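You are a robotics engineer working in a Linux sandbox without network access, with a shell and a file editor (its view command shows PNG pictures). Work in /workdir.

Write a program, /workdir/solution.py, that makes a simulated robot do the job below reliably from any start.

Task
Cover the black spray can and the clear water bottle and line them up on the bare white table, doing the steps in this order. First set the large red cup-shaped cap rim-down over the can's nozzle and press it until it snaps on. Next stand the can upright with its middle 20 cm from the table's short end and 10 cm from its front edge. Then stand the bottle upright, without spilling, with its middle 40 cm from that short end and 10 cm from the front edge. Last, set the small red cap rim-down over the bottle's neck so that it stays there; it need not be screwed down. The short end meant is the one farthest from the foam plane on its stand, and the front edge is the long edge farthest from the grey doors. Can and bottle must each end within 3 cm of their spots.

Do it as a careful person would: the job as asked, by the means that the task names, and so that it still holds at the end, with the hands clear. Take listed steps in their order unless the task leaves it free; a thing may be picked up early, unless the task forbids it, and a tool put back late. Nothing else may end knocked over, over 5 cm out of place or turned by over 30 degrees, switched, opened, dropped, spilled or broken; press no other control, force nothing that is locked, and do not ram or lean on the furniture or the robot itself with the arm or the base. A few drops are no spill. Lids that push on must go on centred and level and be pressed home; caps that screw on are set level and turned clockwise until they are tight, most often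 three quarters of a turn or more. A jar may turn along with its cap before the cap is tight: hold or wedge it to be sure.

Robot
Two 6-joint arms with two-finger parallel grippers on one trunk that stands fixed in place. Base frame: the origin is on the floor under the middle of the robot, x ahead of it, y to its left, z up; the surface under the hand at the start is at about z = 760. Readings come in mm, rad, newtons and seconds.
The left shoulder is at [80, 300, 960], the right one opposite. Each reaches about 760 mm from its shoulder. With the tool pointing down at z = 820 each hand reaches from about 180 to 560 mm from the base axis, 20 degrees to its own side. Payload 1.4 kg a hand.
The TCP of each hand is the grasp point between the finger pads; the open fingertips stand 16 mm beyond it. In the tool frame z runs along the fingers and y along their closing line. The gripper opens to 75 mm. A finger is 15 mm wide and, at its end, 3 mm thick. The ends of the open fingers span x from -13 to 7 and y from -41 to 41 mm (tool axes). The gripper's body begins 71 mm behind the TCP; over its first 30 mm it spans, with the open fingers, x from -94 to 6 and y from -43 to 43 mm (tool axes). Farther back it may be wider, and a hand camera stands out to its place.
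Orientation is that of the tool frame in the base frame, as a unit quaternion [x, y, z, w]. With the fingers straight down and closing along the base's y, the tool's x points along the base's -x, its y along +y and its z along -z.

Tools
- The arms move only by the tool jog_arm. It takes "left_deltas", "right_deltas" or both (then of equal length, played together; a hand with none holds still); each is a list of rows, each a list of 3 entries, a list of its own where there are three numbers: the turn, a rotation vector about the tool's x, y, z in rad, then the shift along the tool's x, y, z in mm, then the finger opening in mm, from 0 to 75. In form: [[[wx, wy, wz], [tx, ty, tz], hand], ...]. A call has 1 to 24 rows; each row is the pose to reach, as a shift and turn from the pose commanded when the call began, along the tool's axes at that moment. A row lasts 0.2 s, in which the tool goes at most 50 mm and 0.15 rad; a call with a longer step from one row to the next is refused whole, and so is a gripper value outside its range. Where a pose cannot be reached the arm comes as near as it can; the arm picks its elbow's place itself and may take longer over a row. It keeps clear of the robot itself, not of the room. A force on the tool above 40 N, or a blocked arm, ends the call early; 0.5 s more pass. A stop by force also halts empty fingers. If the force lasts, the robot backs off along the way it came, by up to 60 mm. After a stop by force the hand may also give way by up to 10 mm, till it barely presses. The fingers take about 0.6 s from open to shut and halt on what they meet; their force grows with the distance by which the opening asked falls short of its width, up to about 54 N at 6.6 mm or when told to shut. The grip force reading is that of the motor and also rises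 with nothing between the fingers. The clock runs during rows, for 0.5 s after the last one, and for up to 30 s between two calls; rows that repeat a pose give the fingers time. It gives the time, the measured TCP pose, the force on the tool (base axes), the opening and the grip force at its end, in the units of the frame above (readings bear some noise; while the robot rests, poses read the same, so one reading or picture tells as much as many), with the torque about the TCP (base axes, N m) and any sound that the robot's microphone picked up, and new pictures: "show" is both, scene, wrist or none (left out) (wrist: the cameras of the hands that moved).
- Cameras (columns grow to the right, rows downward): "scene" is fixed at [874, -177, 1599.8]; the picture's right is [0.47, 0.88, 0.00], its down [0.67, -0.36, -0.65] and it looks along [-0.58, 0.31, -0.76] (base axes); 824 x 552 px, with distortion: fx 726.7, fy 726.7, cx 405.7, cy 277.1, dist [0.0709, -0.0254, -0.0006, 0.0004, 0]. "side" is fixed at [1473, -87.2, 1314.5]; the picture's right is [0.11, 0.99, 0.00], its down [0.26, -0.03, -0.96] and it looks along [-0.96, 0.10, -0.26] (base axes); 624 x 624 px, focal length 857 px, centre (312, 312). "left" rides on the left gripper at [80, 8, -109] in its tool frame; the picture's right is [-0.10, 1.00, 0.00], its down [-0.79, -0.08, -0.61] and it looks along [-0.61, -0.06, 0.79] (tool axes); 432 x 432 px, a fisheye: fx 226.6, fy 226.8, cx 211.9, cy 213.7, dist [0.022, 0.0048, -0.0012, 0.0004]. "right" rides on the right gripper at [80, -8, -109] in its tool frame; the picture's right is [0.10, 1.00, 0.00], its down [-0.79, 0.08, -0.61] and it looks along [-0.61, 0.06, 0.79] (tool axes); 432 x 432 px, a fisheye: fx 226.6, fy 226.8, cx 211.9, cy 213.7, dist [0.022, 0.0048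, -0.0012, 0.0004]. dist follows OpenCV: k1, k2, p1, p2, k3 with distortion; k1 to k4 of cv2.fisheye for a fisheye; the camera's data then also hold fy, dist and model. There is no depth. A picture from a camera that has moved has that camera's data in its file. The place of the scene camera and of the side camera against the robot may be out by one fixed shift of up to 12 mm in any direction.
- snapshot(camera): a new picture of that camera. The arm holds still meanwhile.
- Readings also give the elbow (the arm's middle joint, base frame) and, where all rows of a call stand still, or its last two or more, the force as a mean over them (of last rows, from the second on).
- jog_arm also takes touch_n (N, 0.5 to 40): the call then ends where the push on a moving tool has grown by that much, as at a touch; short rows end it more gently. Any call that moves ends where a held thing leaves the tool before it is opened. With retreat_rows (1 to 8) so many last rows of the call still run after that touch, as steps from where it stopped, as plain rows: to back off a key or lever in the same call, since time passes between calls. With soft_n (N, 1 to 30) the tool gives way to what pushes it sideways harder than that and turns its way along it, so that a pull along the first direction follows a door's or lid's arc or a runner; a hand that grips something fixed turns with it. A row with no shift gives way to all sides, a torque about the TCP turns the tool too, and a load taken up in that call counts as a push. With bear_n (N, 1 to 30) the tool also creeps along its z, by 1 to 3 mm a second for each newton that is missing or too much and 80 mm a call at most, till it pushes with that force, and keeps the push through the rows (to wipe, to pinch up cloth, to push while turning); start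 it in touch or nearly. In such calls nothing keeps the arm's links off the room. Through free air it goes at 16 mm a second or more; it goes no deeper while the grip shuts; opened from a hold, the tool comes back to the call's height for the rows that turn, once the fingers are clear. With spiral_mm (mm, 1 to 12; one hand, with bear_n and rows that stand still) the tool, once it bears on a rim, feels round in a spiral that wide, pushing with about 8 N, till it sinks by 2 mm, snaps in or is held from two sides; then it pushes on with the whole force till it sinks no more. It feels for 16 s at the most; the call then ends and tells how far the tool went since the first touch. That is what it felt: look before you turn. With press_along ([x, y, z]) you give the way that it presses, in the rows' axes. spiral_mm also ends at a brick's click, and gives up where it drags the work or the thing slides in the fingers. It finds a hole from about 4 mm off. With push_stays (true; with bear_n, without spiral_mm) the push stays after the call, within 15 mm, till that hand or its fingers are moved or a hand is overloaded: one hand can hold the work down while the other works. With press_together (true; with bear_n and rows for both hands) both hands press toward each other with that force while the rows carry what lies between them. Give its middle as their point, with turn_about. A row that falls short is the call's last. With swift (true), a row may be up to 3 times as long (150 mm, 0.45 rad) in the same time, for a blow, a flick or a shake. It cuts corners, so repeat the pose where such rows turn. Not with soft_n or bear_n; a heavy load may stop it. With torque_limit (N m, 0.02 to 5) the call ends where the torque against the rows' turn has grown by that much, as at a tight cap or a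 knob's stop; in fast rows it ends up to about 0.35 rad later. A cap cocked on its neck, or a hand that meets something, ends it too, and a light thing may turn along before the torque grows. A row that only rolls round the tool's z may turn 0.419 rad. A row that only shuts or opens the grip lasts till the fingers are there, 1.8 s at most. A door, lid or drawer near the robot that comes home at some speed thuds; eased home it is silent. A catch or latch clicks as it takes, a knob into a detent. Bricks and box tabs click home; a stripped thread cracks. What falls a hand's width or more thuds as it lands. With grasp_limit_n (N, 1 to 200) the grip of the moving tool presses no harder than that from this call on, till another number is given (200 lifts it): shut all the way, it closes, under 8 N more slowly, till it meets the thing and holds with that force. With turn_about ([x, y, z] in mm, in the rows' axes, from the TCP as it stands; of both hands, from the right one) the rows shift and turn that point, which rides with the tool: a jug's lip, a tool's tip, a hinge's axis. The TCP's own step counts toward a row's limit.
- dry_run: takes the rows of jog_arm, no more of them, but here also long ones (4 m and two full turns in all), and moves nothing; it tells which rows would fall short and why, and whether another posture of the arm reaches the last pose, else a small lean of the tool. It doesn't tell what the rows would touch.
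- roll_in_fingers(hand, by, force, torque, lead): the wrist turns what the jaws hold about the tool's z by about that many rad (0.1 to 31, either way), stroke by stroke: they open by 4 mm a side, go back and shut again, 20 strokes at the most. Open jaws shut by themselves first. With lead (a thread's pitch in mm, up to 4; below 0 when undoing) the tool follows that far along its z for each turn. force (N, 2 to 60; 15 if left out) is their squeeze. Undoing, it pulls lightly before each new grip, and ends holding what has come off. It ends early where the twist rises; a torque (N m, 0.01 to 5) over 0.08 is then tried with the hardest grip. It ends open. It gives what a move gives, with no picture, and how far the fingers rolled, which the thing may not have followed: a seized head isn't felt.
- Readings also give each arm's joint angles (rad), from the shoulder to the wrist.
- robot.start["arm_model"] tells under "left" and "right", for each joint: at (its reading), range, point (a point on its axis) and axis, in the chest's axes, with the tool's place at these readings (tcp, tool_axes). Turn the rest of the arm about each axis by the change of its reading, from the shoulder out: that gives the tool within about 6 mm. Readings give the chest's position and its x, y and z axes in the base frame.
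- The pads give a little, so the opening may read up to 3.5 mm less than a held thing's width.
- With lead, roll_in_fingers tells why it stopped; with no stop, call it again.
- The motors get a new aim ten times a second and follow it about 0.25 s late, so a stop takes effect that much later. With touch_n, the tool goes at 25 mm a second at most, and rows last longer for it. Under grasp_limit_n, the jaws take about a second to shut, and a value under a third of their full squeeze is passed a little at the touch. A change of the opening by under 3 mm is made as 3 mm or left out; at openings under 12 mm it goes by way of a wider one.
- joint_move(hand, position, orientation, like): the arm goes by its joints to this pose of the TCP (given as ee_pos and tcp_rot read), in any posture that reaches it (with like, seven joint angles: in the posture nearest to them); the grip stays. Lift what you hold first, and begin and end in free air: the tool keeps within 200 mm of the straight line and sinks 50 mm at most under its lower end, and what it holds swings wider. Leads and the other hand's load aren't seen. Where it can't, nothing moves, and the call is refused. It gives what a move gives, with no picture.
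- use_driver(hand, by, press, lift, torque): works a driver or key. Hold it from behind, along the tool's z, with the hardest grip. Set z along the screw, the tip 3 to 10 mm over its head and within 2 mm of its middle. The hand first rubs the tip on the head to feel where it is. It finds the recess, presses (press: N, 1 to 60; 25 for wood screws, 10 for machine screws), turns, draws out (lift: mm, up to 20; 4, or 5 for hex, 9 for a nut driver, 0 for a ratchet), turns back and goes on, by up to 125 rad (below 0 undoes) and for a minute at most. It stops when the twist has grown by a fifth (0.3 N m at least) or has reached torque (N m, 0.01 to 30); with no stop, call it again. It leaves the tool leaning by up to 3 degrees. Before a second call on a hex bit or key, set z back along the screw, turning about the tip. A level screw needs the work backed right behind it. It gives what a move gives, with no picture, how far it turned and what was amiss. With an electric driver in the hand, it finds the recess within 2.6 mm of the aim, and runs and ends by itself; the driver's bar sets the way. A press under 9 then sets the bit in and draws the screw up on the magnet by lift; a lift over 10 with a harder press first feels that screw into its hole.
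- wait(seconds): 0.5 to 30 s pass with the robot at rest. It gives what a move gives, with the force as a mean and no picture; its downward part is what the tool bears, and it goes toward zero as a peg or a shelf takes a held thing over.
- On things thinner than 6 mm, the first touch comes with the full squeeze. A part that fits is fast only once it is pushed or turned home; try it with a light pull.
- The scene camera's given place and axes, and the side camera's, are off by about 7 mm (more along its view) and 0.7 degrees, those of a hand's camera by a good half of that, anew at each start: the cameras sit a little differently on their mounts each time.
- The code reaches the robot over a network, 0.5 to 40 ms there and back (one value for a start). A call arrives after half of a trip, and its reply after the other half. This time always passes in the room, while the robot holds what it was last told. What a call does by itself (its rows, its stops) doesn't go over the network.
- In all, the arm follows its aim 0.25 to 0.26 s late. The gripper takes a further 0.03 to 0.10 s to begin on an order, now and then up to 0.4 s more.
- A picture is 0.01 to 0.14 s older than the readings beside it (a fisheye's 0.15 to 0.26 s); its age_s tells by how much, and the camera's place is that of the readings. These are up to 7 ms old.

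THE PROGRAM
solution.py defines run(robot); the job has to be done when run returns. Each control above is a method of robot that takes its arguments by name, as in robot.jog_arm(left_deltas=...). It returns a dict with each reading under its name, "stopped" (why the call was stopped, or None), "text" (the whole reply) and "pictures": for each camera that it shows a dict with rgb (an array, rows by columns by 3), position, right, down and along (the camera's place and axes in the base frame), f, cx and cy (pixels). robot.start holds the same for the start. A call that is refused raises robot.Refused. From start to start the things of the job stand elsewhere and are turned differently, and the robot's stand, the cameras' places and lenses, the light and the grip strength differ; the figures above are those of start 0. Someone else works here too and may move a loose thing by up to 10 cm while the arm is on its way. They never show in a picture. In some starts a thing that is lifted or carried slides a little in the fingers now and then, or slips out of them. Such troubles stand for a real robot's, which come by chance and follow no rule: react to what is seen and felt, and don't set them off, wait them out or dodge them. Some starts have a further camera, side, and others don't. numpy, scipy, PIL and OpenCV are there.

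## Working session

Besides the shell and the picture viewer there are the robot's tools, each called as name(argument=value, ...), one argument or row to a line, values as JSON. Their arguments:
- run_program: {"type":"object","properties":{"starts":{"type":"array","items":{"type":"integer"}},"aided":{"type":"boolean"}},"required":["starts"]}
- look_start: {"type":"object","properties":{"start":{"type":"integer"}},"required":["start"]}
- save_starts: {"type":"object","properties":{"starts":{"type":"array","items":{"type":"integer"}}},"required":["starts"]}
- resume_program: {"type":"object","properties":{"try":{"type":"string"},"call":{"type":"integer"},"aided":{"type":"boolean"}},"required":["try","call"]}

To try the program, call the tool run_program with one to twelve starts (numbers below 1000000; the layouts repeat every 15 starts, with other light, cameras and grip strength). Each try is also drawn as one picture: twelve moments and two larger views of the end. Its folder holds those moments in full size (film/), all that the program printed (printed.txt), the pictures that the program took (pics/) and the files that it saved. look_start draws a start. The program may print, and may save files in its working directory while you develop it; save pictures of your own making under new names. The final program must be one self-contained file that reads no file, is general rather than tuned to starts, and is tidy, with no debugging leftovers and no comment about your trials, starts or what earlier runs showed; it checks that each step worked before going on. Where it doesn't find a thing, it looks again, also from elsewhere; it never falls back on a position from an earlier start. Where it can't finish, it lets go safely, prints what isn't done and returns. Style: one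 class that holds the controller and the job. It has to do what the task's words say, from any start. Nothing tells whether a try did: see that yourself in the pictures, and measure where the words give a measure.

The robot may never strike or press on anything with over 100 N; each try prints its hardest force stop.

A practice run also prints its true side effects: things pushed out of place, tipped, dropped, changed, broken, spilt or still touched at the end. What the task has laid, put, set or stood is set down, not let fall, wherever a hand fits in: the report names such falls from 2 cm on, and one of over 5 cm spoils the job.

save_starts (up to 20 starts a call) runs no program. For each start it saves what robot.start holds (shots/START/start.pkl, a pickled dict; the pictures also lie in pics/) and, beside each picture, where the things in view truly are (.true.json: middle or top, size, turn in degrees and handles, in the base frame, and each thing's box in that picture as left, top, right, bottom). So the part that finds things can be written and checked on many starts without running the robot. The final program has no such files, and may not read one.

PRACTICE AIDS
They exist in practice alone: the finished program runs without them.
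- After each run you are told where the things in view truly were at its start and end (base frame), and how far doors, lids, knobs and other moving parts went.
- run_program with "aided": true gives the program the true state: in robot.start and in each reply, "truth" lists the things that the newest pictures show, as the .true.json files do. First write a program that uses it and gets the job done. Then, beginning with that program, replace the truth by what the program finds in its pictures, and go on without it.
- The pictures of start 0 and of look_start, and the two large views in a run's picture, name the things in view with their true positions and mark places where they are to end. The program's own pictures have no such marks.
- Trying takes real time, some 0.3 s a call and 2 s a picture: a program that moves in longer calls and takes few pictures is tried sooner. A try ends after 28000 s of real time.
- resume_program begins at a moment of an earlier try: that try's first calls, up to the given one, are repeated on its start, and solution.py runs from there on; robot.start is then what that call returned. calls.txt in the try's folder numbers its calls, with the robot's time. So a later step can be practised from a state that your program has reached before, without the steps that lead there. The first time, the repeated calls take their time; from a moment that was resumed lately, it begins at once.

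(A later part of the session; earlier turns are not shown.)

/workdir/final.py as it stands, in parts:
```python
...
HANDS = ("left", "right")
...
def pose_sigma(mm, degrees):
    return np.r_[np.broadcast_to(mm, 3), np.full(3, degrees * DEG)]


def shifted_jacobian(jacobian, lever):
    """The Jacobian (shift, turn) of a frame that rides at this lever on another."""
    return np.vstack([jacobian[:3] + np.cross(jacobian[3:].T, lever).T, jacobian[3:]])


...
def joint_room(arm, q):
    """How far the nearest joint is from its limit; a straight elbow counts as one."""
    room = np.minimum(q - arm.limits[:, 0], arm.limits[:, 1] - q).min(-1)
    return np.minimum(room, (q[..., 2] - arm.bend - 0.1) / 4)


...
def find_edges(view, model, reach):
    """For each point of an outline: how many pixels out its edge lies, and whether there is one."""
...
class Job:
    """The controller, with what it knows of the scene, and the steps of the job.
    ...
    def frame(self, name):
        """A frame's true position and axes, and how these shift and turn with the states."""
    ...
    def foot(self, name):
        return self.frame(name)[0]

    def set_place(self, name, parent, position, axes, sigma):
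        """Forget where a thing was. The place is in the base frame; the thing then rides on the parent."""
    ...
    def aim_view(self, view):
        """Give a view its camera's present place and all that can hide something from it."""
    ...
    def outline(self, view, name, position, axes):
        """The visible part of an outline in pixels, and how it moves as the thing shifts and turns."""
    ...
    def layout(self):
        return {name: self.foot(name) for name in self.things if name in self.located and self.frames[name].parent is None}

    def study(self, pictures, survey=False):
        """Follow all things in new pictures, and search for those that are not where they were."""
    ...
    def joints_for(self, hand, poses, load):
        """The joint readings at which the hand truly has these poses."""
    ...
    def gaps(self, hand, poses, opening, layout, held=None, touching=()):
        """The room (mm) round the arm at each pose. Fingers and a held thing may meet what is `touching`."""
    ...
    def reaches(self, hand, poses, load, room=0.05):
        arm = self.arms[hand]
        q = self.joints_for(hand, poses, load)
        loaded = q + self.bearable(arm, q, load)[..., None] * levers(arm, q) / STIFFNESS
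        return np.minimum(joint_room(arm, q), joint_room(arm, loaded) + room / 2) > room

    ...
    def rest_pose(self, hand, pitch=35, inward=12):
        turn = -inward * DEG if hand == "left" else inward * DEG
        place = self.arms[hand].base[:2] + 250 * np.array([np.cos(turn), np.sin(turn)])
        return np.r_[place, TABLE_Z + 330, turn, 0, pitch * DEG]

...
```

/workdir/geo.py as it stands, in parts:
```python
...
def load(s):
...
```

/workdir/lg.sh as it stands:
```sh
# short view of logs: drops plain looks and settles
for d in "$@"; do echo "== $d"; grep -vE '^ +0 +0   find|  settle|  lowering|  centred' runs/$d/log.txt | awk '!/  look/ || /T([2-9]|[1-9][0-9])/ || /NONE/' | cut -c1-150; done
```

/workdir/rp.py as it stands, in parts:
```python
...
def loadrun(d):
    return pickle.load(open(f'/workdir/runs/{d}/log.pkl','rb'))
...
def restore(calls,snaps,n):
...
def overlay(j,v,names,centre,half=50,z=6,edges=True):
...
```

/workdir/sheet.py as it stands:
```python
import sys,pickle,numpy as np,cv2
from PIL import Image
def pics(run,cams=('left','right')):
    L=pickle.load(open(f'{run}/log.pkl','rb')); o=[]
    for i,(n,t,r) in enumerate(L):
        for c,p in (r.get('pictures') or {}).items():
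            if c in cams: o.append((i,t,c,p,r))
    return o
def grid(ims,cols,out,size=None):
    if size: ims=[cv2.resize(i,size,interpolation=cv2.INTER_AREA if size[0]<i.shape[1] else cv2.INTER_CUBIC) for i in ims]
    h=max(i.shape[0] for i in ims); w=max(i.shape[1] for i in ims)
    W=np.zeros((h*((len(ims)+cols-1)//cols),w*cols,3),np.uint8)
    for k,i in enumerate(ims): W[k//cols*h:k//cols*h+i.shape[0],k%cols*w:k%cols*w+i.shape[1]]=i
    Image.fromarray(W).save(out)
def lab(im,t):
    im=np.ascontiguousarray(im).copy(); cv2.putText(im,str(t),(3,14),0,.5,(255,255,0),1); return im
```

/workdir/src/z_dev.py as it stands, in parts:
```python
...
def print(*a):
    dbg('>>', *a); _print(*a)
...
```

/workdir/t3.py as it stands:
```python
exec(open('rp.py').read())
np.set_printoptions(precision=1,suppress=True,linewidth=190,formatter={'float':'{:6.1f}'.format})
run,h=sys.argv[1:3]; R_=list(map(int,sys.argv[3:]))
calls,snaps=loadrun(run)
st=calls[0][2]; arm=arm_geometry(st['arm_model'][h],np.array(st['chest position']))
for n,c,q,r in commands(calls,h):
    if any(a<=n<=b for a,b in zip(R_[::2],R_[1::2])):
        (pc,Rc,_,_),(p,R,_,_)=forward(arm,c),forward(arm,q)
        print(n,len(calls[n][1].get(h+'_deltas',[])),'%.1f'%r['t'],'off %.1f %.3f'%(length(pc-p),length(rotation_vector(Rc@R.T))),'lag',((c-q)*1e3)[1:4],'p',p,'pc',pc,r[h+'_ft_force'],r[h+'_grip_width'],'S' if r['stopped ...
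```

```bash
cd /workdir; head -20 runs/017_start10010/log.txt | cut -c1-170; ls runs/017_start10010/pics | head; grep -h "^  0 .*look" runs/017_*/log.txt | cut -c1-60; for s in 1001 3003 8008; do sh lg.sh 017_start$s | grep -v -E "press|lowered" | head -40; done
```

```text
  0     0   find big cap True [585.6 251.2 760. ]
  0     0   find small cap True [ 547.9 -144.6  760. ]
  0     0   find can True [668.  118.1 760. ]
  0     0   find bottle True [690.1   4.4 760.3]
  0     0   find front edge True [257.8 -79.8 760. ]
  0     0   find short end False [670. 370. 760.]
  0     0   look sc+ri+le+si big sma can bot
  8    10   look sc+si+le+ri big sma can bot
  8    10 >> Starting this step again: no free way for the left hand
 12    10   look sc+si+le+ri big sma can bot
 12    10 >> Starting this step again: no free way for the left hand
 16    10   look sc+si+le+ri big sma can bot
 16    10 >> Starting this step again: no free way for the left hand
 20    10   look sc+si+le+ri big sma can bot
 20    10 >> Starting this step again: no free way for the left hand
 24    10   look sc+si+le+ri big sma can bot
 24    10 >> Starting this step again: no free way for the left hand
 28    10   look sc+si+le+ri big sma can bot
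 28    10 >> Starting this step again: no free way for the left hand
 32    10   look sc+si+le+ri big sma can bot
000_left.json
000_left.png
000_right.json
000_right.png
000_scene.json
000_scene.png
000_side.json
000_side.png
006_scene.json
006_scene.png
  0     0   look sc+ri+le+si big sma can bot
  0     0   look sc+ri+le+si big sma can bot
  0     0   look sc+ri+le+si big sma can bot
  0     0   look sc+ri+le+si big sma can bot
  0     0   look sc+ri+le+si big sma can bot
  0     0   look sc+ri+le+si big sma can bot
  0     0   look sc+ri+le+si big sma can bot
  0     0   look sc+ri+le+si big sma can bot
  0     0   look sc+ri+le+si big sma can bot
  0     0   look sc+ri+le+si big sma can bot
  0     0   look sc+ri+le+si big sma can bot
  0     0   look sc+ri+le+si big sma can bot
== 017_start1001
  9    12 PICK can left [372. 252. 890. -39.   0.  55.] -> [329.  45. 890. -59.   0.  55.] cost 3.67
 21    30 picked w 65.40 miss [ 0.4  0.5 -0.5]
 30    42 HEARD/STOP None stopped in row 10 (left hand): the held thing left the tool; the commanded pose is now the measured one
 31    42 >> Starting this step again: left arm: stopped in row 10 (left hand): the held thing left the tool; the commanded pose is now the measured o
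 32    44 RELEASE can [366.  183.8 761.4] felt 0.05
 39    50 PICK big cap left [459. 307. 797.   1.   0.  20.] -> [355. 212. 944. -17.   0.  20.] cost 1.47
 50    65 picked w 60.00 miss [-0.1 -0.3  0. ]
 59    78   find can False [356.3 211.2 759.9]
 74    91 HEARD/STOP snap None
 75    93 RELEASE big cap [355.3 211.7 907.4] felt 0.48
 82    98 PICK can left [355. 212. 938. -17.   0.  30.] -> [359. 149. 938. -27.   0.  30.] cost 0.91
 92   109 picked w 64.60 miss [-0.3 -0.7 -1.5]
104   120 RELEASE can [358.6 148.9 760.4] felt 0.92
112   126 PICK small cap right [416. -85. 781.  31.   0.  30.] -> [ 459. -318.  781.   -3.    0.   30.] cost 0.35
123   145 picked w 33.80 miss [-0.2  0.6 -0.9]
137   157 RELEASE small cap [ 464.5 -318.9  758.6] felt -0.20
145   164 PICK bottle right [493.  72. 995.  41.   0.  50.] -> [360. -52. 995.  40.   0.  50.] cost 2.66
160   183 picked w 28.50 miss [-0.4  0.6  0. ]
173   196 RELEASE bottle [359.4 -51.  760.3] felt 0.07
181   203 PICK small cap right [ 459. -319.  781.   -3.    0.   30.] -> [ 356.  -55. 1010.   40.    0.   30.] cost 0.41
195   220 picked w 33.80 miss [-0.1 -0.9 -0.5]
202   233 observer [ 280.   30. 1107.  -50.   -0.   55.]
277   304 RELEASE small cap [358.8 -53.  989.1] felt -0.10
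287   314 >> Done.
287   314 cpu 23.72 pics 99
== 017_start3003
  8    10 PICK can left [554.  62. 890. -26.   0.  55.] -> [318.  46. 890. -60.   0.  55.] cost 3.25
 24    35 picked w 65.00 miss [ 0.9 -0.5  0.4]
 45    56 RELEASE can [318.3  43.8 760.5] felt -0.55
 53    64 PICK big cap left [435. 150. 797. -22.   0.  20.] -> [317.  46. 944. -45.   0.  20.] cost 1.39
 66    81 picked w 60.10 miss [-0.3 -1.  -1.4]
 73    90   find can True [382.  -20.1 760. ]
 73    90 >> Starting this step again: the can has moved
 78   100   find can False [382.  -20.1 760. ]
 88   112 RELEASE big cap [407.6 134.  761.2] felt -1.02
 95   119   find can True [317.8  45.8 760.2]
 95   119 PICK big cap left [407. 133. 797. -41.   0.  20.] -> [317.  47. 944. -45.   0.  20.] cost 2.03
104   132 picked w 59.00 miss [ 1.8 -1.7  0.3]
111   141   find can False [317.6  45.6 760.4]
120   147   find can False [317.7  45.8 760.3]
140   166 HEARD/STOP snap None
141   168 RELEASE big cap [317.4  46.4 906.4] felt 0.12
148   174 PICK can left [316.  47. 938. -45.   0.  30.] -> [258. 108. 938. -44.   0.  30.] cost 0.92
163   192 picked w 64.20 miss [-0.1 -0.1 -1.4]
175   203 RELEASE can [257.2 108.3 760.5] felt 0.85
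178   208   find bottle True [ 617.7 -162.4  759.9]
183   210 PICK bottle right [ 614. -159.  995.   14.    0.   50.] -> [258. -93. 995.  61.   0.  50.] cost 2.78
194   224 picked w 28.10 miss [0.3 0.5 0.3]
212   245 RELEASE bottle [258.9 -94.5 759.9] felt 0.54
220   252 PICK small cap right [ 393. -242.  781.   25.    0.   25.] -> [ 254.  -97. 1010.   46.    0.   25.] cost 0.67
230   266 picked w 34.10 miss [ 1.4 -0.2  0.2]
236   275   find bottle False [256.7 -94.3 760.1]
242   283 observer [ 170.   18. 1127. -105.   -0.   65.]
269   305 RELEASE small cap [256.5 -95.2 986.7] felt 0.59
280   318 >> Done.
280   318 cpu 24.25 pics 109
== 017_start8008
  8    10 PICK big cap right [509.  24. 797.  21.   0.  25.] -> [ 448. -114.  944.   26.    0.   25.] cost 2.50
 31    40 picked w 60.20 miss [-0.1  0.5 -1.5]
 40    51   find can False [ 449.9 -112.5  760.2]
 60    71 HEARD/STOP snap None
 61    73 RELEASE big cap [ 449.8 -113.3  907.1] felt -0.22
 68    79 PICK can left [ 448. -111.  937.  -47.    0.   40.] -> [408. 151. 937. -23.   0.  40.] cost 1.46
 80    95 picked w 64.30 miss [ 0.2 -0.9  0.9]
 86   102 HEARD/STOP None stopped in row 12 (left hand): the held thing left the tool; the commanded pose is now the measured one
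 87   103 >> Starting this step again: left arm: stopped in row 12 (left hand): the held thing left the tool; the commanded pose is now the measured o
 88   104 RELEASE can [459.1  -5.7 803.3] felt 0.07
 95   112 PICK can left [433.  -8. 938. -40.   0.  30.] -> [410. 151. 938. -23.   0.  30.] cost 1.06
 97   116   find bottle False [ 597.6 -124.6  760.1]
111   132 picked w 64.60 miss [ 0.3 -0.4  0.1]
128   148 RELEASE can [411. 150. 761.] felt 0.37
136   154 PICK bottle right [ 598. -125.  995.   18.    0.   50.] -> [412. -49. 995.  35.   0.  50.] cost 2.71
144   165 picked w 27.80 miss [ 0.8 -0.6  2.3]
162   184 RELEASE bottle [410.2 -49.3 760.6] felt 0.60
170   191 PICK small cap right [ 469. -363.  781.   -9.    0.   30.] -> [ 407.  -53. 1009.   35.    0.   30.] cost 0.46
178   202 picked w 33.90 miss [ 1.  -0.2  0.1]
184   212   find bottle False [410.4 -50.4 760.1]
189   216 observer [ 333.   34. 1081.  -50.   -0.   65.]
216   241 RELEASE small cap [410.  -48.8 994.5] felt -0.20
226   250 >> Done.
226   250 cpu 14.75 pics 84
```

```bash
cd /workdir && cat > t9.py <<'EOF'
exec(open('rp.py').read())
calls,snaps=loadrun('017_start10010')
st=calls[0][2]
import types
j=Job(types.SimpleNamespace(start=st)); j.study(st['pictures'],survey=True)
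ims=[]
for v in j.views:
    j.aim_view(v)
    im=st['pictures'][v.name]['rgb'].copy()
    j.frames['short end'].position=np.array([670,400,760.])
    m=j.outline(v,'short end',*j.frame('short end')[:2])
    if m is not None:
        off,f=find_edges(v,m,5)
        print(v.name,m.share,len(off),f.mean(),off.round(1)[::3])
        for p,ff in zip(m.pixels,f): cv2.circle(im,tuple(p.round().astype(int)),1,(0,255,0) if ff else (255,0,255),-1)
    ims.append(im)
H=max(i.shape[0] for i in ims)
row=lambda L:np.hstack([np.pad(i,((0,max(k.shape[0] for k in L)-i.shape[0]),(0,0),(0,0))) for i in L])
a=row([ims[0],ims[3]]); b=row([ims[2],ims[1]]); b=np.pad(b,((0,0),(0,a.shape[1]-b.shape[1]),(0,0)))
cv2.imwrite('v/a.png',np.vstack([a,b])[...,::-1])
for h in HANDS:
    for vp in ((35,12),(10,25),(45,45),(30,-10)):
        p=j.rest_pose(h,*vp); print(h,vp,j.reaches(h,p,0.0),joint_room(j.arms[h],j.joints_for(h,p,0.0)),j.gaps(h,p,75,j.layout()))
EOF
python t9.py
```

```text
left (35, 12) True 0.3512798455158198 73.6266291010511
left (10, 25) False -0.06926573142934234 47.862957268417105
left (45, 45) True 0.392371039046934 75.85692702992799
left (30, -10) True 0.2914529263407215 72.23389215092007
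right (35, 12) True 0.35514805171659114 73.68935556967412
right (10, 25) False -0.03373259217199864 47.96425089061181
right (45, 45) True 0.39359333099079896 75.88141120088284
right (30, -10) True 0.31371294869070643 72.29327092985497
```

View /workdir/v/a.png

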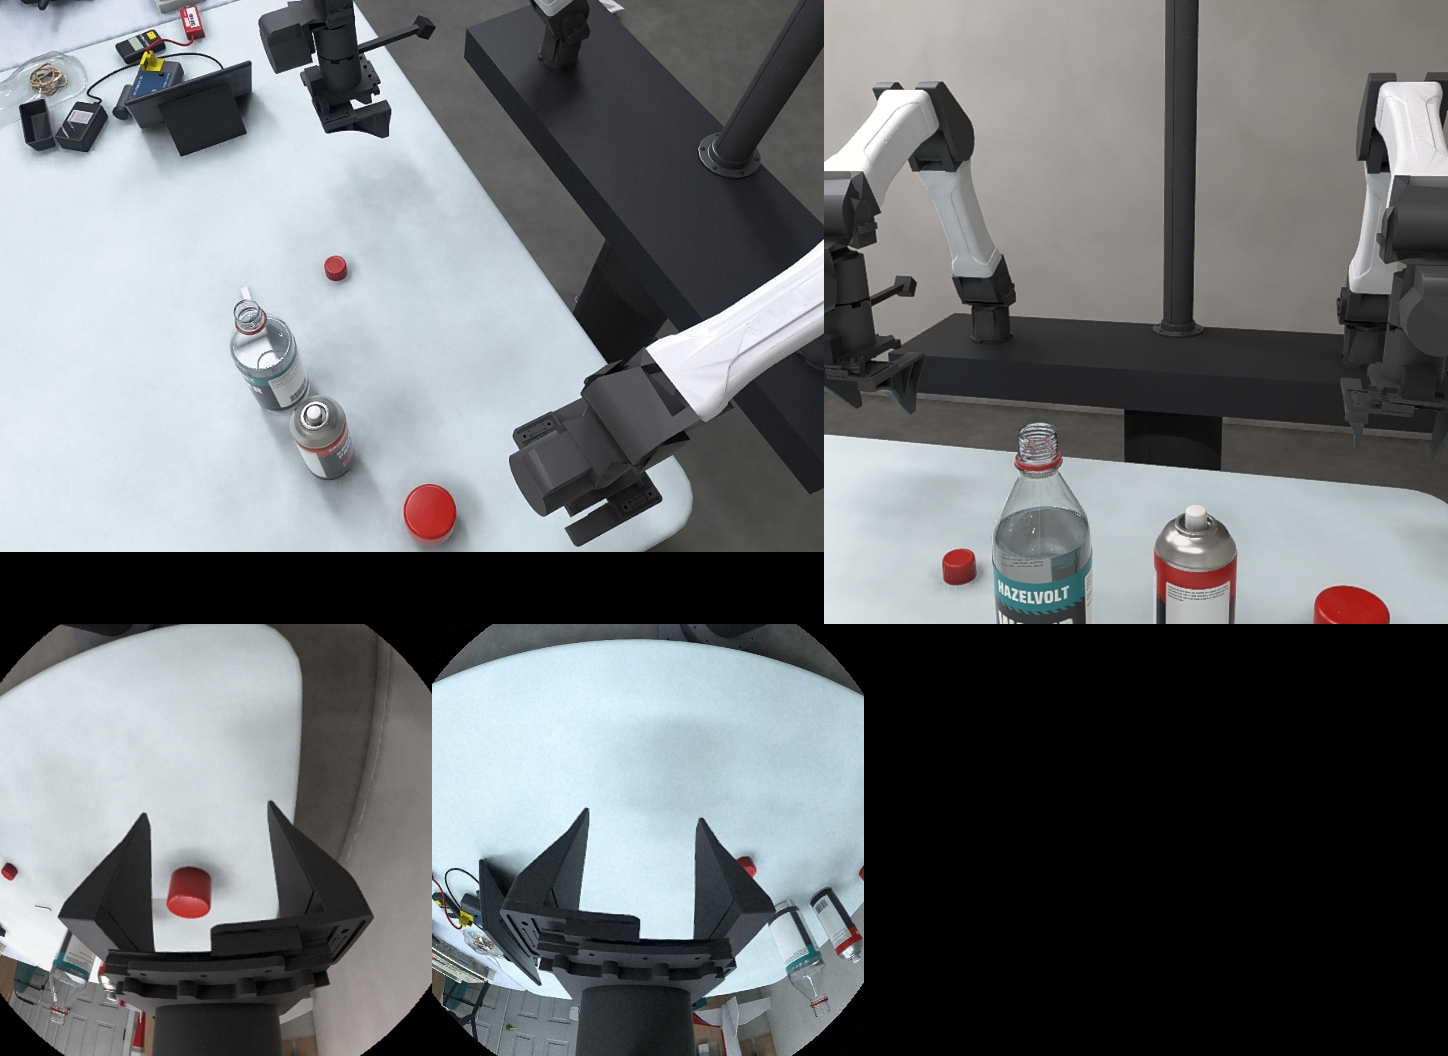

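```bash
cd /workdir && cat > t9.py <<'EOF'
exec(open('rp.py').read())
import re
ims=[]
for d,n,name in [('017_start3003',73,'can'),('017_start3003',111,'can'),('017_start1001',59,'can'),('017_start8008',40,'can'),('017_start8008',97,'bottle'),('017_start3003',178,'bottle'),('017_start3003',236,'bottle'),('017_start8008',184,'bottle'),('016_start42',27,'can'),('016_start42',33,'can'),('016_start36',67,'bottle'),('016_start36',96,'bottle')]:
    calls,snaps=loadrun(d)
    j,m=restore(calls,snaps,n)
    if name=='can' and n==73: j.set_place('can',None,np.array([317.8,45.8,760]),np.eye(3),pose_sigma(1,.05))
    v=j.views[0]; j.aim_view(v)
    mod=j.outline(v,name,*j.frame(name)[:2])
    position, axes, jacobian = j.frame(name)
    relative = jacobian - shifted_jacobian(v.jacobian, position - v.position)
    slack = np.kron(np.eye(2), axes) * j.slack(name)
    fit=j.fit(v,name,position,axes,relative @ j.covariance @ relative.T + slack @ slack.T)
    off,f=find_edges(v,mod,3)
    print(d,n,v.name,name,'share %.2f q %.2f hits %d'%(fit.share,fit.quality,fit.hits),[(int(k),mod.colours[mod.numbers==k][0][0],int((mod.numbers==k).sum()),int(f[mod.numbers==k].sum())) for k in np.unique(mod.numbers)])
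    ims.append(overlay(j,v,[name],j.foot(name)+[0,0,110],half=90,z=2))
cv2.imwrite('v/a.png',np.vstack([np.hstack(ims[i:i+4]) for i in (0,4,8)])[...,::-1])
EOF
python t9.py
```

```text
017_start3003 73 left can share 1.00 q 0.61 hits 30 [(0, 'r', 28, 24), (1, 'r', 1, 0), (2, 'r', 1, 0), (3, 'd', 17, 11), (4, 'd', 1, 0), (5, 'd', 1, 0)]
017_start3003 111 left can share 1.00 q 0.35 hits 21 [(0, 'r', 28, 24), (1, 'r', 1, 0), (2, 'r', 1, 0), (3, 'd', 17, 9), (4, 'd', 1, 0), (5, 'd', 1, 0)]
017_start1001 59 left can share 1.00 q 0.35 hits 26 [(0, 'r', 30, 27), (1, 'r', 2, 0), (2, 'r', 2, 0), (3, 'd', 18, 9), (4, 'd', 1, 0), (5, 'd', 1, 0)]
017_start8008 40 right can share 1.00 q 0.35 hits 30 [(0, 'r', 33, 31), (1, 'r', 2, 1), (2, 'r', 2, 0), (3, 'd', 19, 14), (4, 'd', 1, 0), (5, 'd', 1, 0)]
017_start8008 97 left bottle share 0.69 q 0.57 hits 27 [(0, 'r', 11, 9), (1, 'r', 11, 11), (2, 'r', 1, 1), (3, 'r', 1, 1), (4, 't', 21, 17), (5, 't', 1, 0), (6, 't', 1, 0)]
017_start3003 178 left bottle share 0.82 q 0.89 hits 32 [(1, 'r', 6, 6), (4, 't', 13, 10), (5, 't', 1, 1), (6, 't', 1, 1), (7, 'd', 13, 13), (8, 'd', 1, 0), (9, 'd', 1, 1)]
017_start3003 236 right bottle share 1.00 q 0.49 hits 59 [(0, 'r', 21, 21), (1, 'r', 21, 21), (2, 'r', 1, 1), (3, 'r', 1, 1), (4, 't', 29, 17), (5, 't', 1, 0), (6, 't', 1, 0), (7, 'd', 20, 3), (8, 'd', 1, 0), (9, 'd', 1, 1)]
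017_start8008 184 right bottle share 0.87 q 0.45 hits 61 [(0, 'r', 23, 23), (1, 'r', 22, 22), (2, 'r', 1, 1), (3, 'r', 1, 1), (4, 't', 31, 19), (5, 't', 1, 0), (6, 't', 1, 0), (7, 'd', 8, 0), (8, 'd', 1, 0), (9, 'd', 1, 0)]
016_start42 27 left can share 1.00 q 0.46 hits 23 [(0, 'r', 27, 22), (1, 'r', 1, 0), (2, 'r', 1, 0), (3, 'd', 17, 10), (4, 'd', 1, 0), (5, 'd', 1, 0)]
016_start42 33 left can share 1.00 q 0.40 hits 27 [(0, 'r', 31, 28), (1, 'r', 2, 0), (2, 'r', 2, 0), (3, 'd', 19, 13), (4, 'd', 1, 0), (5, 'd', 1, 0)]
016_start36 67 left bottle share 0.69 q 0.57 hits 21 [(0, 'r', 8, 7), (1, 'r', 8, 8), (2, 'r', 1, 1), (3, 'r', 1, 1), (4, 't', 17, 13), (5, 't', 1, 1), (6, 't', 1, 0)]
016_start36 96 left bottle share 0.73 q 0.57 hits 23 [(0, 'r', 8, 6), (1, 'r', 8, 7), (2, 'r', 1, 1), (3, 'r', 1, 0), (4, 't', 15, 13), (6, 't', 1, 0), (7, 'd', 5, 5), (8, 'd', 1, 1)]
```

View /workdir/v/a.png

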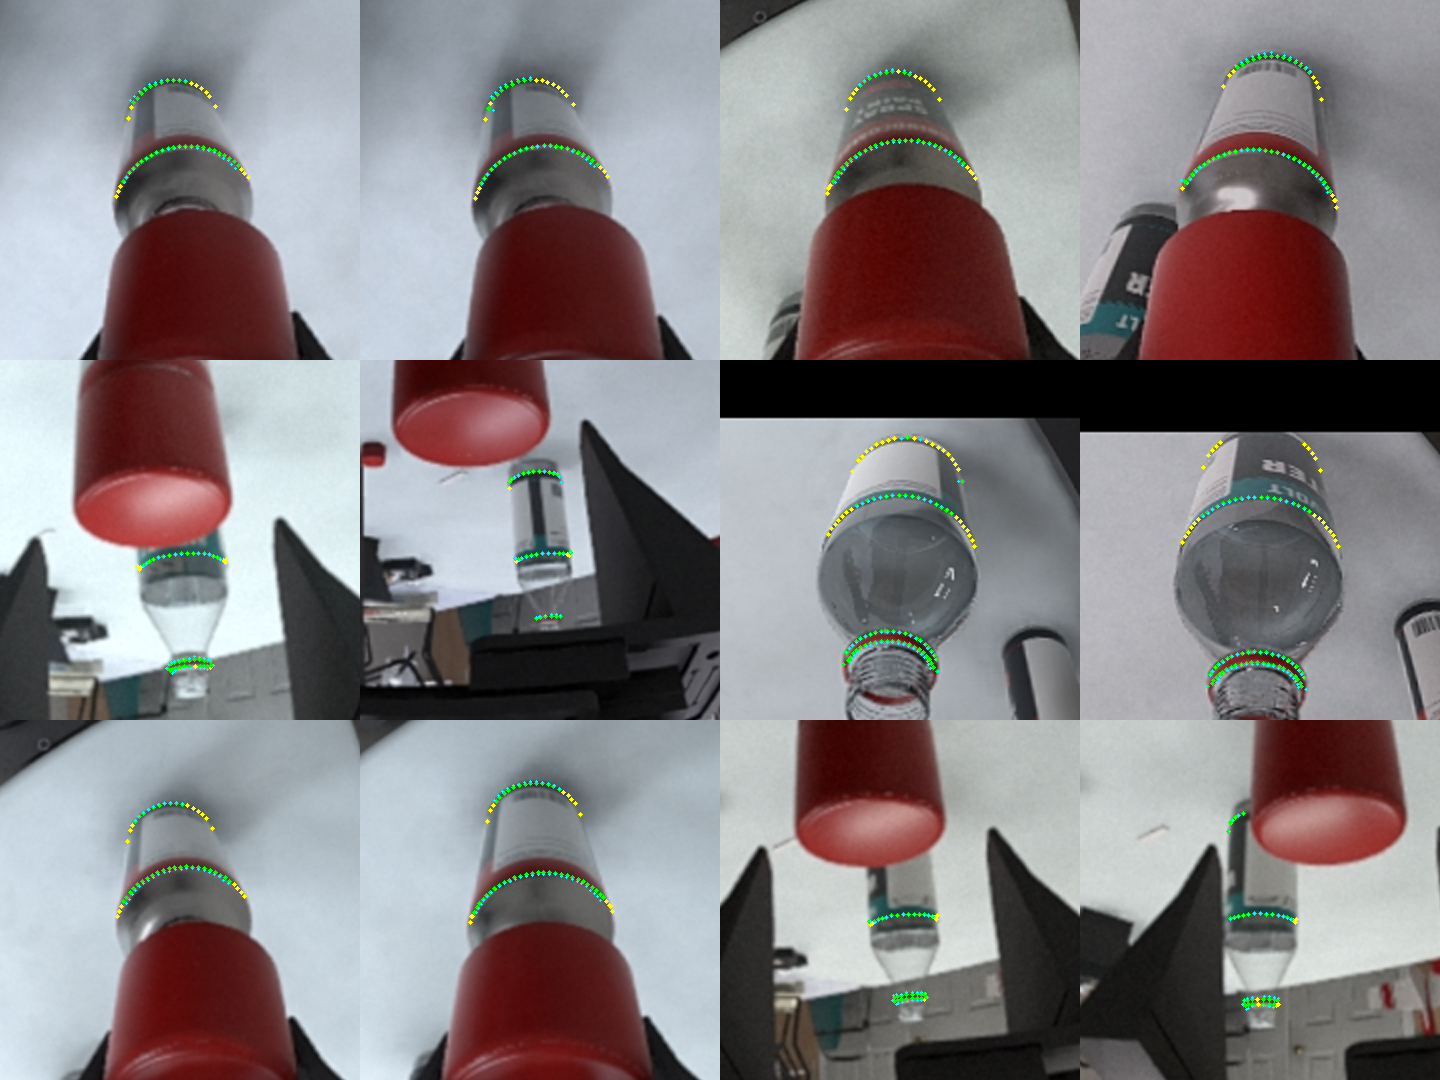

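```bash
cd /workdir && awk '$1>=200 && $1<=282' runs/017_start1001/log.txt | cut -c1-130; grep -E "^ *[1-9][0-9]* .*find .*True" runs/017_*/log.txt; for d in runs/016_* runs/017_*; do echo $d $(grep -c "lowered -5" $d/log.txt) $(grep "RELEASE small cap" $d/log.txt | tail -1); done
```

```text
201   230   look ri sma<z264.4 t1.2> can bot
202   233 observer [ 280.   30. 1107.  -50.   -0.   55.]
206   233   look sc+si+le+ri sma<z265.7 t1.5> can bot
211   240   lowering 4 2.24 9.32
212   241   lowered 4 2.82 3.97
223   253   centred 0.38 2.17
225   253   look le+ri sma<z245.2 t1.0> can bot
242   272   centred 0.52 1.03
244   272   look le+ri sma<z244.2 t1.2> can bot
260   291   centred 0.27 0.58
262   291   look le+ri sma<z243.5 t1.3> can bot
264   293   centred 0.13 0.45
266   293   look le+ri sma<z243.4 t1.0> can bot
266   293   lowering -5 0.13 0.30
268   296   lowered -5 0.38 -5.70
270   296   look le+ri sma<z237.5 t2.0> can bot
276   303   press -1.50 off [-0.9 -1.   0.9]
277   304 RELEASE small cap [358.8 -53.  989.1] felt -0.10
281   308   look le+ri sma<z227.0 t0.9> can bot
runs/017_start3003/log.txt: 73    90   find can True [382.  -20.1 760. ]
runs/017_start3003/log.txt: 95   119   find can True [317.8  45.8 760.2]
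runs/017_start3003/log.txt:178   208   find bottle True [ 617.7 -162.4  759.9]
runs/017_start5005/log.txt:135   150   find can True [425.2 137.3 760.1]
runs/016_start35 1 201 235 RELEASE small cap [351.7 -11.3 991. ] felt -0.04
runs/016_start36 1 182 196 RELEASE small cap [ 396.4 -108.2 990. ] felt 0.04
runs/016_start37 2 212 229 RELEASE small cap [357.7 -98.7 987.7] felt -0.18
runs/016_start38 1 234 261 RELEASE small cap [ 399.3 -106.2 992.2] felt -0.05
runs/016_start39 1 183 211 RELEASE small cap [ 354.2 -100.1 988.9] felt 0.32
runs/016_start42 1 195 205 RELEASE small cap [347.5 -57.5 989.5] felt -0.28
runs/016_start43 1 173 195 RELEASE small cap [399. -59.5 989.8] felt -0.12
runs/016_start44 1 189 208 RELEASE small cap [ 399.7 -105.5 987.9] felt -0.09
runs/017_start1001 1 277 304 RELEASE small cap [358.8 -53. 989.1] felt -0.10
runs/017_start10010 0
runs/017_start11011 1 193 221 RELEASE small cap [407.4 -52. 987. ] felt -0.05
runs/017_start12012 1 207 222 RELEASE small cap [354.9 -51.6 987.5] felt 0.01
runs/017_start2002 1 190 210 RELEASE small cap [356.6 -98.4 987.6] felt 0.80
runs/017_start3003 1 269 305 RELEASE small cap [256.5 -95.2 986.7] felt 0.59
runs/017_start4004 1 214 232 RELEASE small cap [ 410.8 -101.9 991. ] felt -0.45
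runs/017_start5005 1 254 278 RELEASE small cap [ 407. -100.4 993.3] felt -0.63
runs/017_start6006 1 180 192 RELEASE small cap [ 406.3 -103.3 988. ] felt -0.29
runs/017_start7007 1 161 181 RELEASE small cap [458.1 -47.5 990.4] felt -0.33
runs/017_start8008 1 216 241 RELEASE small cap [410. -48.8 994.5] felt -0.20
runs/017_start9009 1 168 186 RELEASE small cap [ 355.6 -100.1 987.2] felt -0.14
```

```bash
cd /workdir && awk '$1>=118 && $1<=150' runs/017_start5005/log.txt | cut -c1-150; python t3.py 017_start1001 left 24 34;  python t3.py 017_start8008 left 81 90; python t3.py 017_start1001 right 222 245
```

```text
118   136   look le+sc sma can<z14.8 t0.4> bot
121   142   settle [409. 101. 948. -30.  -0.  30.] miss 25.03 load -0.46
123   142   look le+sc sma can?<z34.3 t5.2> bot
124   143   settle [409. 101. 944. -30.  -0.  29.] miss 30.52 load -0.46
125   143   look le sma can?<z34.4 t5.7> bot?
126   144   settle [409. 101. 937. -30.  -0.  29.] miss 39.76 load -0.46
128   146   settle [409. 101. 933. -30.  -0.  29.] miss 45.42 load 0.00
128   146 RELEASE can [465.6  83.7 794.2] felt -7.25
131   150   find small cap False [ 633.1 -241.3  760. ]
131   150   find can False [465.6  83.7 760. ]
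131   150   find bottle False [636.8 -41.2 760.2]
131   150   look le sma? can? bot?
135   150   find can True [425.2 137.3 760.1]
135   150   look sc+si+le+ri sma can bot
140   154   look sc+si+le+ri sma can bot
140   154 PICK can left [424. 138. 938. -24.   0.  30.] -> [409. 101. 938. -30.   0.  30.] cost 0.97
142   157   look le sma can bot
145   160   look le sma can bot
147   162   look le sma can bot?
149   165 picked w 65.10 miss [-0.6 -0.7 -0.9]
24 4 34.5 off 12.7 0.049 lag [  12.1    5.5   29.5] p [ 384.0  249.0  911.7] pc [ 376.9  250.7  901.4] [-1.1, 0.1, 3.5] 62.3 
25 4 35.9 off 24.1 0.089 lag [  20.9   14.5   50.2] p [ 383.8  249.7  911.4] pc [ 369.6  251.9  892.1] [-1.8, -0.8, 4.6] 62.3 
26 4 37.2 off 35.4 0.131 lag [  28.7   22.0   75.4] p [ 383.9  249.3  911.0] pc [ 362.1  252.6  883.4] [-1.9, 0.5, 6.4] 62.3 
27 4 38.5 off 47.0 0.175 lag [  33.1   31.5  100.8] p [ 384.1  249.3  910.4] pc [ 353.8  253.7  874.8] [-1.6, -1.1, 7.9] 62.3 
30 10 41.7 off 21.0 0.083 lag [   8.6    8.7   59.7] p [ 375.3  168.4  909.4] pc [ 360.1  169.3  895.0] [-2.3, -0.2, 0.2] 28.1 S
31 0 42.4 off 4.4 0.017 lag [   0.7    2.7   12.1] p [ 378.6  168.2  912.3] pc [ 375.3  168.4  909.4] [-0.7, 0.4, -0.3] 8.7 
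32 3 43.5 off 0.4 0.002 lag [  -0.3    0.5   -2.1] p [ 378.9  168.4  912.4] pc [ 379.0  168.2  912.7] [0.0, 0.9, -0.7] 8.7 
33 3 45.1 off 0.3 0.002 lag [  -0.2    0.8   -2.5] p [ 378.9  168.3  912.5] pc [ 379.0  168.2  912.7] [-0.1, 0.8, -0.7] 74.5 
34 9 47.4 off 4.3 0.009 lag [  -3.8  -10.7    9.2] p [ 338.8  212.9  949.2] pc [ 340.0  213.4  953.3] [-0.1, -2.3, -2.1] 74.5 
81 6 96.6 off 26.8 0.085 lag [ -19.7  -15.8  -49.2] p [ 450.7 -115.7  949.3] pc [ 459.8 -125.4  972.6] [-4.6, 5.8, -6.0] 64.3 
82 3 97.7 off 31.8 0.098 lag [ -28.0  -14.1  -56.0] p [ 451.7 -117.2  950.8] pc [ 461.6 -127.2  979.3] [0.0, 1.1, -3.8] 64.3 
83 3 98.9 off 35.3 0.106 lag [ -36.0  -11.6  -58.1] p [ 453.0 -117.6  951.3] pc [ 462.4 -127.7  983.8] [1.4, -1.1, -4.1] 64.3 
86 14 101.9 off 3.4 0.012 lag [ -14.5   16.2  -10.6] p [ 450.0    3.6  979.8] pc [ 449.6    6.3  981.7] [0.5, -1.0, 0.2] 61.4 S
87 0 103.2 off 0.6 0.003 lag [  -0.0   -1.1    1.6] p [ 449.7    3.1  979.6] pc [ 450.0    3.6  979.8] [-0.3, 0.4, -1.1] 31.4 
88 3 104.3 off 1.0 0.002 lag [  -0.0    1.9   -2.1] p [ 449.1    2.3  980.0] pc [ 449.7    3.1  979.6] [3.9, -3.2, 1.5] 0.0 
89 3 106.5 off 0.5 0.002 lag [  -0.1    1.2   -1.3] p [ 449.4    2.7  979.8] pc [ 449.7    3.1  979.6] [0.0, 0.3, -0.2] 74.6 
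90 9 108.9 off 4.3 0.005 lag [ -11.1    2.3   13.8] p [ 410.5   32.4 1026.8] pc [ 407.2   34.5 1028.6] [3.6, -2.7, 1.7] 74.6 
222 3 251.9 off 1.5 0.005 lag [   4.1  -11.6   12.1] p [ 357.9  -45.8 1025.9] pc [ 358.0  -46.4 1027.2] [-1.1, 0.0, -0.4] 33.8 
223 3 253.0 off 1.8 0.009 lag [   4.5  -12.5   14.1] p [ 358.2  -46.3 1025.8] pc [ 358.5  -47.5 1027.1] [0.6, 1.8, 0.6] 33.8 
226 3 254.4 off 1.8 0.009 lag [   4.5  -12.5   14.1] p [ 358.2  -46.3 1025.8] pc [ 358.5  -47.5 1027.1] [0.3, 0.6, 1.2] 33.8 
227 3 255.5 off 3.4 0.008 lag [   2.6  -10.9    2.5] p [ 356.3  -48.1 1024.6] pc [ 358.7  -48.3 1027.0] [-1.8, -2.6, -2.4] 33.8 
228 3 256.6 off 3.0 0.010 lag [   1.2   -6.8   -0.8] p [ 359.6  -46.4 1026.3] pc [ 361.9  -46.7 1028.1] [1.2, -0.3, 1.0] 33.8 
229 3 257.7 off 2.0 0.008 lag [   1.4   -8.2    7.4] p [ 359.6  -47.5 1025.8] pc [ 360.3  -48.4 1027.4] [-1.5, -0.1, 0.2] 33.8 
230 3 258.9 off 1.5 0.001 lag [   0.4   -6.3    5.8] p [ 358.4  -46.5 1025.8] pc [ 358.6  -46.9 1027.3] [-0.7, -0.7, -0.8] 33.8 
231 3 260.0 off 1.5 0.004 lag [   0.7   -6.5    7.0] p [ 359.3  -47.8 1025.8] pc [ 359.5  -48.5 1027.1] [1.4, 0.7, 1.3] 33.8 
232 3 261.1 off 1.6 0.005 lag [   1.3   -7.6    8.6] p [ 358.2  -46.3 1025.8] pc [ 358.4  -47.2 1027.1] [-0.8, -0.2, 0.1] 33.8 
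233 3 262.2 off 2.4 0.008 lag [   0.6   -9.5    8.2] p [ 358.4  -47.7 1024.8] pc [ 359.0  -48.5 1027.0] [0.6, 1.7, 1.4] 33.8 
234 3 263.3 off 3.5 0.009 lag [   1.1  -10.9    2.9] p [ 359.4  -46.6 1025.1] pc [ 361.3  -46.5 1028.0] [0.6, 0.9, 0.8] 33.8 
235 3 264.4 off 2.7 0.006 lag [   0.4   -9.3    5.4] p [ 359.5  -46.9 1025.2] pc [ 360.5  -47.2 1027.7] [0.9, 1.5, 0.9] 33.8 
236 3 265.6 off 2.6 0.005 lag [   0.5   -9.8    7.4] p [ 359.5  -46.9 1025.1] pc [ 360.2  -47.5 1027.5] [0.8, 0.5, 1.0] 33.8 
237 3 266.7 off 3.3 0.010 lag [   0.8  -11.2    4.5] p [ 358.6  -47.9 1024.4] pc [ 360.0  -47.7 1027.4] [-2.6, -1.7, -1.5] 33.8 
238 3 267.8 off 4.4 0.013 lag [   0.2  -10.2   -2.8] p [ 358.2  -46.3 1024.7] pc [ 360.5  -44.9 1028.2] [-1.6, -1.4, -1.5] 33.8 
239 3 268.9 off 3.6 0.011 lag [   0.5  -11.1    3.4] p [ 359.8  -46.3 1025.0] pc [ 361.5  -46.2 1028.2] [-0.6, 0.4, 1.0] 33.8 
240 3 270.1 off 2.8 0.009 lag [   0.8  -11.4    9.5] p [ 359.8  -46.4 1025.0] pc [ 360.4  -47.1 1027.7] [0.2, -0.3, 0.3] 33.8 
241 3 271.2 off 3.7 0.012 lag [   0.1  -10.2    1.2] p [ 358.2  -47.6 1024.4] pc [ 360.2  -47.3 1027.6] [-1.6, -0.9, -1.4] 33.8 
242 3 272.3 off 4.2 0.015 lag [  -1.4   -8.0   -3.3] p [ 359.0  -47.0 1024.7] pc [ 361.3  -46.3 1028.1] [-1.7, -0.9, -1.4] 33.8 
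245 3 273.6 off 4.1 0.015 lag [  -1.5   -7.5   -3.7] p [ 359.0  -47.0 1024.8] pc [ 361.3  -46.3 1028.1] [-1.3, -0.3, -1.2] 33.8 
```

```bash
cd /workdir && python t3.py 017_start5005 left 105 131; python t3.py 017_start1001 left 20 24; awk '$1>=100 && $1<=118' runs/017_start5005/log.txt | cut -c1-150;  awk '$1>=20 && $1<=33' runs/017_start1001/log.txt | cut -c1-150; cat > pv.py <<'EOF'
# pv.py RUN n:cam n:cam ...  -> v/a.png
import sys,pickle,cv2,numpy as np
calls,_=pickle.load(open(f'/workdir/runs/{sys.argv[1]}/log.pkl','rb')) if False else (None,None)
import glob
ims=[]
for a in sys.argv[2:]:
    f=sorted(glob.glob(f'/workdir/runs/{sys.argv[1]}/pics/{a}*.png'))
    for g in f:
        im=cv2.imread(g); s=400/im.shape[0]; im=cv2.resize(im,None,fx=s,fy=s,interpolation=cv2.INTER_AREA)
        cv2.putText(im,g.split('/')[-1][:-4],(5,20),0,.6,(0,255,255),2); ims.append(im)
rows=[[]]
for im in ims:
    if sum(i.shape[1] for i in rows[-1])+im.shape[1]>1600: rows.append([])
    rows[-1].append(im)
rows=[np.hstack(r) for r in rows]; W=max(r.shape[1] for r in rows)
cv2.imwrite('/workdir/v/a.png',np.vstack([np.pad(r,((0,0),(0,W-r.shape[1]),(0,0))) for r in rows]))
EOF
ls runs/017_start5005/pics/*.png | xargs -n1 basename | tr '\n' ' '
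```

```text
105 3 123.8 off 2.4 0.003 lag [   0.0   -7.6    8.5] p [ 409.3  224.6  963.8] pc [ 409.6  226.0  965.6] [-2.4, -0.8, -1.8] 74.7 
107 6 125.7 off 4.7 0.011 lag [  12.2    2.0   -3.2] p [ 427.9  223.6  937.4] pc [ 427.8  223.8  932.7] [0.0, -0.3, 1.9] 74.7 
108 3 126.8 off 2.8 0.010 lag [   7.6    0.2    0.5] p [ 427.2  222.6  933.8] pc [ 426.9  222.9  931.0] [-0.2, 0.5, 1.5] 74.7 
110 3 128.0 off 2.7 0.006 lag [   2.6    5.2   -2.2] p [ 426.9  220.7  934.0] pc [ 425.9  221.0  931.5] [-0.8, 1.4, 0.5] 74.7 
111 3 129.2 off 2.5 0.005 lag [  -1.8    7.4   -1.3] p [ 426.8  220.4  934.0] pc [ 425.1  221.0  932.3] [-0.2, 1.1, -0.6] 74.7 
112 3 130.3 off 2.4 0.004 lag [  -5.2    8.0    0.2] p [ 426.5  220.4  933.9] pc [ 424.4  221.2  933.1] [-0.2, 1.4, 0.3] 74.7 
113 3 132.0 off 1.6 0.004 lag [  -2.7   -1.7    7.4] p [ 425.4  220.4  932.2] pc [ 424.4  221.2  933.1] [1.6, 0.3, 0.3] 65.1 
114 4 133.3 off 23.6 0.076 lag [ -26.5  -25.2  -24.0] p [ 422.5  221.3  939.3] pc [ 434.8  218.3  959.3] [-0.2, 0.5, -5.7] 65.1 
115 3 134.4 off 26.8 0.088 lag [ -33.1  -25.1  -29.8] p [ 424.8  220.5  943.2] pc [ 438.1  217.5  966.3] [-0.5, -0.1, -7.0] 65.1 
116 3 135.6 off 25.8 0.086 lag [ -32.4  -21.8  -32.1] p [ 426.6  219.4  947.7] pc [ 439.5  217.3  969.9] [1.1, 0.7, -6.0] 65.1 
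119 13 139.0 off 9.8 0.039 lag [   9.6    0.0  -12.8] p [ 422.9  100.1  966.5] pc [ 420.9   90.7  964.3] [-2.6, 4.1, -0.7] 62.6 
120 4 140.3 off 22.8 0.078 lag [  29.8   20.0    4.7] p [ 422.7   99.9  965.7] pc [ 411.2   92.7  947.4] [-2.7, 1.5, 5.3] 62.6 
121 4 141.6 off 41.5 0.140 lag [  43.8   40.3   43.2] p [ 426.4   97.2  964.8] pc [ 401.9   97.2  931.3] [-1.7, 3.0, 8.3] 62.3 
124 3 143.0 off 45.2 0.144 lag [  42.6   51.4   37.8] p [ 428.4   96.2  964.8] pc [ 401.7   96.3  928.3] [-0.5, 2.1, 9.6] 62.3 
126 3 144.3 off 52.2 0.171 lag [  44.4   54.7   61.9] p [ 434.6   91.8  963.8] pc [ 402.6   95.9  922.7] [0.0, 2.1, 10.3] 62.3 
127 3 145.4 off 55.0 0.186 lag [  45.6   50.4   80.0] p [ 438.8   89.6  963.7] pc [ 404.2   95.0  921.3] [1.7, 0.9, 9.7] 62.3 
128 3 146.5 off 54.9 0.186 lag [  45.4   50.5   79.9] p [ 438.8   89.5  963.7] pc [ 404.3   95.1  921.4] [1.5, 0.8, 9.8] 62.3 
129 3 147.8 off 9.1 0.031 lag [   3.3    8.2   12.6] p [ 411.8   97.2  926.0] pc [ 404.3   95.1  921.4] [-0.5, 1.4, 0.5] 75.0 
130 9 150.2 off 6.9 0.013 lag [ -11.2  -11.8   12.6] p [ 376.8  112.4  987.4] pc [ 376.2  112.5  994.3] [0.6, 0.1, -2.9] 75.0 
20 3 28.3 off 2.7 0.007 lag [  -4.1   -5.5    4.9] p [ 376.9  249.7  888.2] pc [ 378.1  249.3  890.6] [-1.9, -0.5, -2.2] 74.9 
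21 3 29.9 off 2.8 0.006 lag [  -4.1   -4.9    3.4] p [ 377.0  250.2  888.2] pc [ 378.1  249.3  890.6] [0.1, -0.4, 0.6] 65.4 
22 5 31.9 off 9.6 0.033 lag [  -6.0   -8.5  -17.4] p [ 384.4  248.8  912.7] pc [ 390.1  248.3  920.5] [0.4, 0.1, -0.2] 62.3 
23 4 33.2 off 1.6 0.007 lag [   3.0   -0.9    4.6] p [ 384.2  249.0  912.2] pc [ 383.7  249.6  910.8] [-0.6, 0.5, 0.2] 62.3 
24 4 34.5 off 12.7 0.049 lag [  12.1    5.5   29.5] p [ 384.0  249.0  911.7] pc [ 376.9  250.7  901.4] [-1.1, 0.1, 3.5] 62.3 
100   118   look le sma can bot
106   124   look le sma can bot
109   127   look le sma can bot
113   132 picked w 65.10 miss [-0.4 -0.3 -2.9]
116   136   settle [422. 222. 949. -12.  -0.  30.] miss 1.10 load 4.62
118   136   look le+sc sma can<z14.8 t0.4> bot
 21    30 picked w 65.40 miss [ 0.4  0.5 -0.5]
 25    36   press -1.85 off [ 6.8 -0.5  9.4]
 26    37   press -3.49 off [ 7.1 -0.9  9.3]
 27    38   press -5.28 off [ 7.5 -0.9  9.2]
 27    38   settle [373. 252. 903. -39.   0.  55.] miss 11.92 load -5.28
 29    38   look le+sc big sma can<z2.0 t2.9> bot
 30    42 HEARD/STOP None stopped in row 10 (left hand): the held thing left the tool; the commanded pose is now the measured one
 31    42 >> Starting this step again: left arm: stopped in row 10 (left hand): the held thing left the tool; the commanded pose is now the measured o
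 32    44 RELEASE can [366.  183.8 761.4] felt 0.05
000_left.png 000_right.png 000_scene.png 000_side.png 006_scene.png 007_side.png 008_left.png 009_right.png 012_left.png 016_left.png 027_left.png 035_left.png 036_scene.png 038_left.png 039_scene.png 041_left.png 042_scene.png 044_left.png 045_scene.png 051_left.png 053_scene.png 054_side.png 055_left.png 056_right.png 060_left.png 063_left.png 067_left.png 071_left.png 072_scene.png 077_left.png 082_left.png 084_left.png 085_scene.png 086_side.png 087_left.png 088_right.png 091_left.png 108_scene.png 109_side.png 110_left.png 111_right.png 113_left.png 120_left.png 123_left.png 133_left.png 134_scene.png 138_left.png 139_scene.png 141_left.png 148_left.png 149_scene.png 150_side.png 151_left.png 152_right.png 154_scene.png 155_side.png 156_left.png 157_right.png 159_left.png 162_left.png 164_left.png 170_left.png 171_scene.png 173_left.png 174_scene.png 177_left.png 183_left.png 185_scene.png 186_side.png 187_left.png 188_right.png 190_right.png 193_right.png 196_right.png 200_right.png 201_scene.png 203_right.png 204_scene.png 206_right.png 207_scene.png 209_right.png 214_right.png 217_scene.png 218_side.png 219_left.png 220_right.png 222_right.png 225_right.png 231_right.png 235_right.png 236_scene.png 240_right.png 242_scene.png 243_side.png 244_left.png 245_right.png 253_left.png 254_right.png 261_left.png 262_right.png 266_left.png 267_right.png 281_left.png 282_right.png 285_scene.png 286_side.png 287_left.png 288_right.png 
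```

```bash
cd /workdir && cat > pv.py <<'EOF'
# pv.py RUN n n n ...  -> v/a.png  (call numbers of my log; n:x0,y0,w crops)
import sys,pickle,cv2,numpy as np
calls,_=pickle.load(open(f'/workdir/runs/{sys.argv[1]}/log.pkl','rb'))
ims=[]
for a in sys.argv[2:]:
    n,*c=a.split(':')
    for cam,p in (calls[int(n)][2].get('pictures') or {}).items():
        im=p['rgb'][...,::-1]
        if c: x,y,w=map(int,c[0].split(',')); im=im[y:y+w,x:x+w]
        s=390/im.shape[0]; im=cv2.resize(im,None,fx=s,fy=s,interpolation=cv2.INTER_CUBIC if s>1 else cv2.INTER_AREA)[:390]
        cv2.putText(im,f'{n} {cam}',(5,20),0,.6,(0,255,255),2); ims.append(im)
rows=[[]]
for im in ims:
    if sum(i.shape[1] for i in rows[-1])+im.shape[1]>1600: rows.append([])
    rows[-1].append(im)
rows=[np.hstack(r) for r in rows]; W=max(r.shape[1] for r in rows)
cv2.imwrite('/workdir/v/a.png',np.vstack([np.pad(r,((0,0),(0,W-r.shape[1]),(0,0))) for r in rows]))
EOF
python pv.py 017_start5005 117 118:400,130,330 122 123:400,130,330 125 131 132:400,130,330 133:250,250,374
```

```text
(no output)
```

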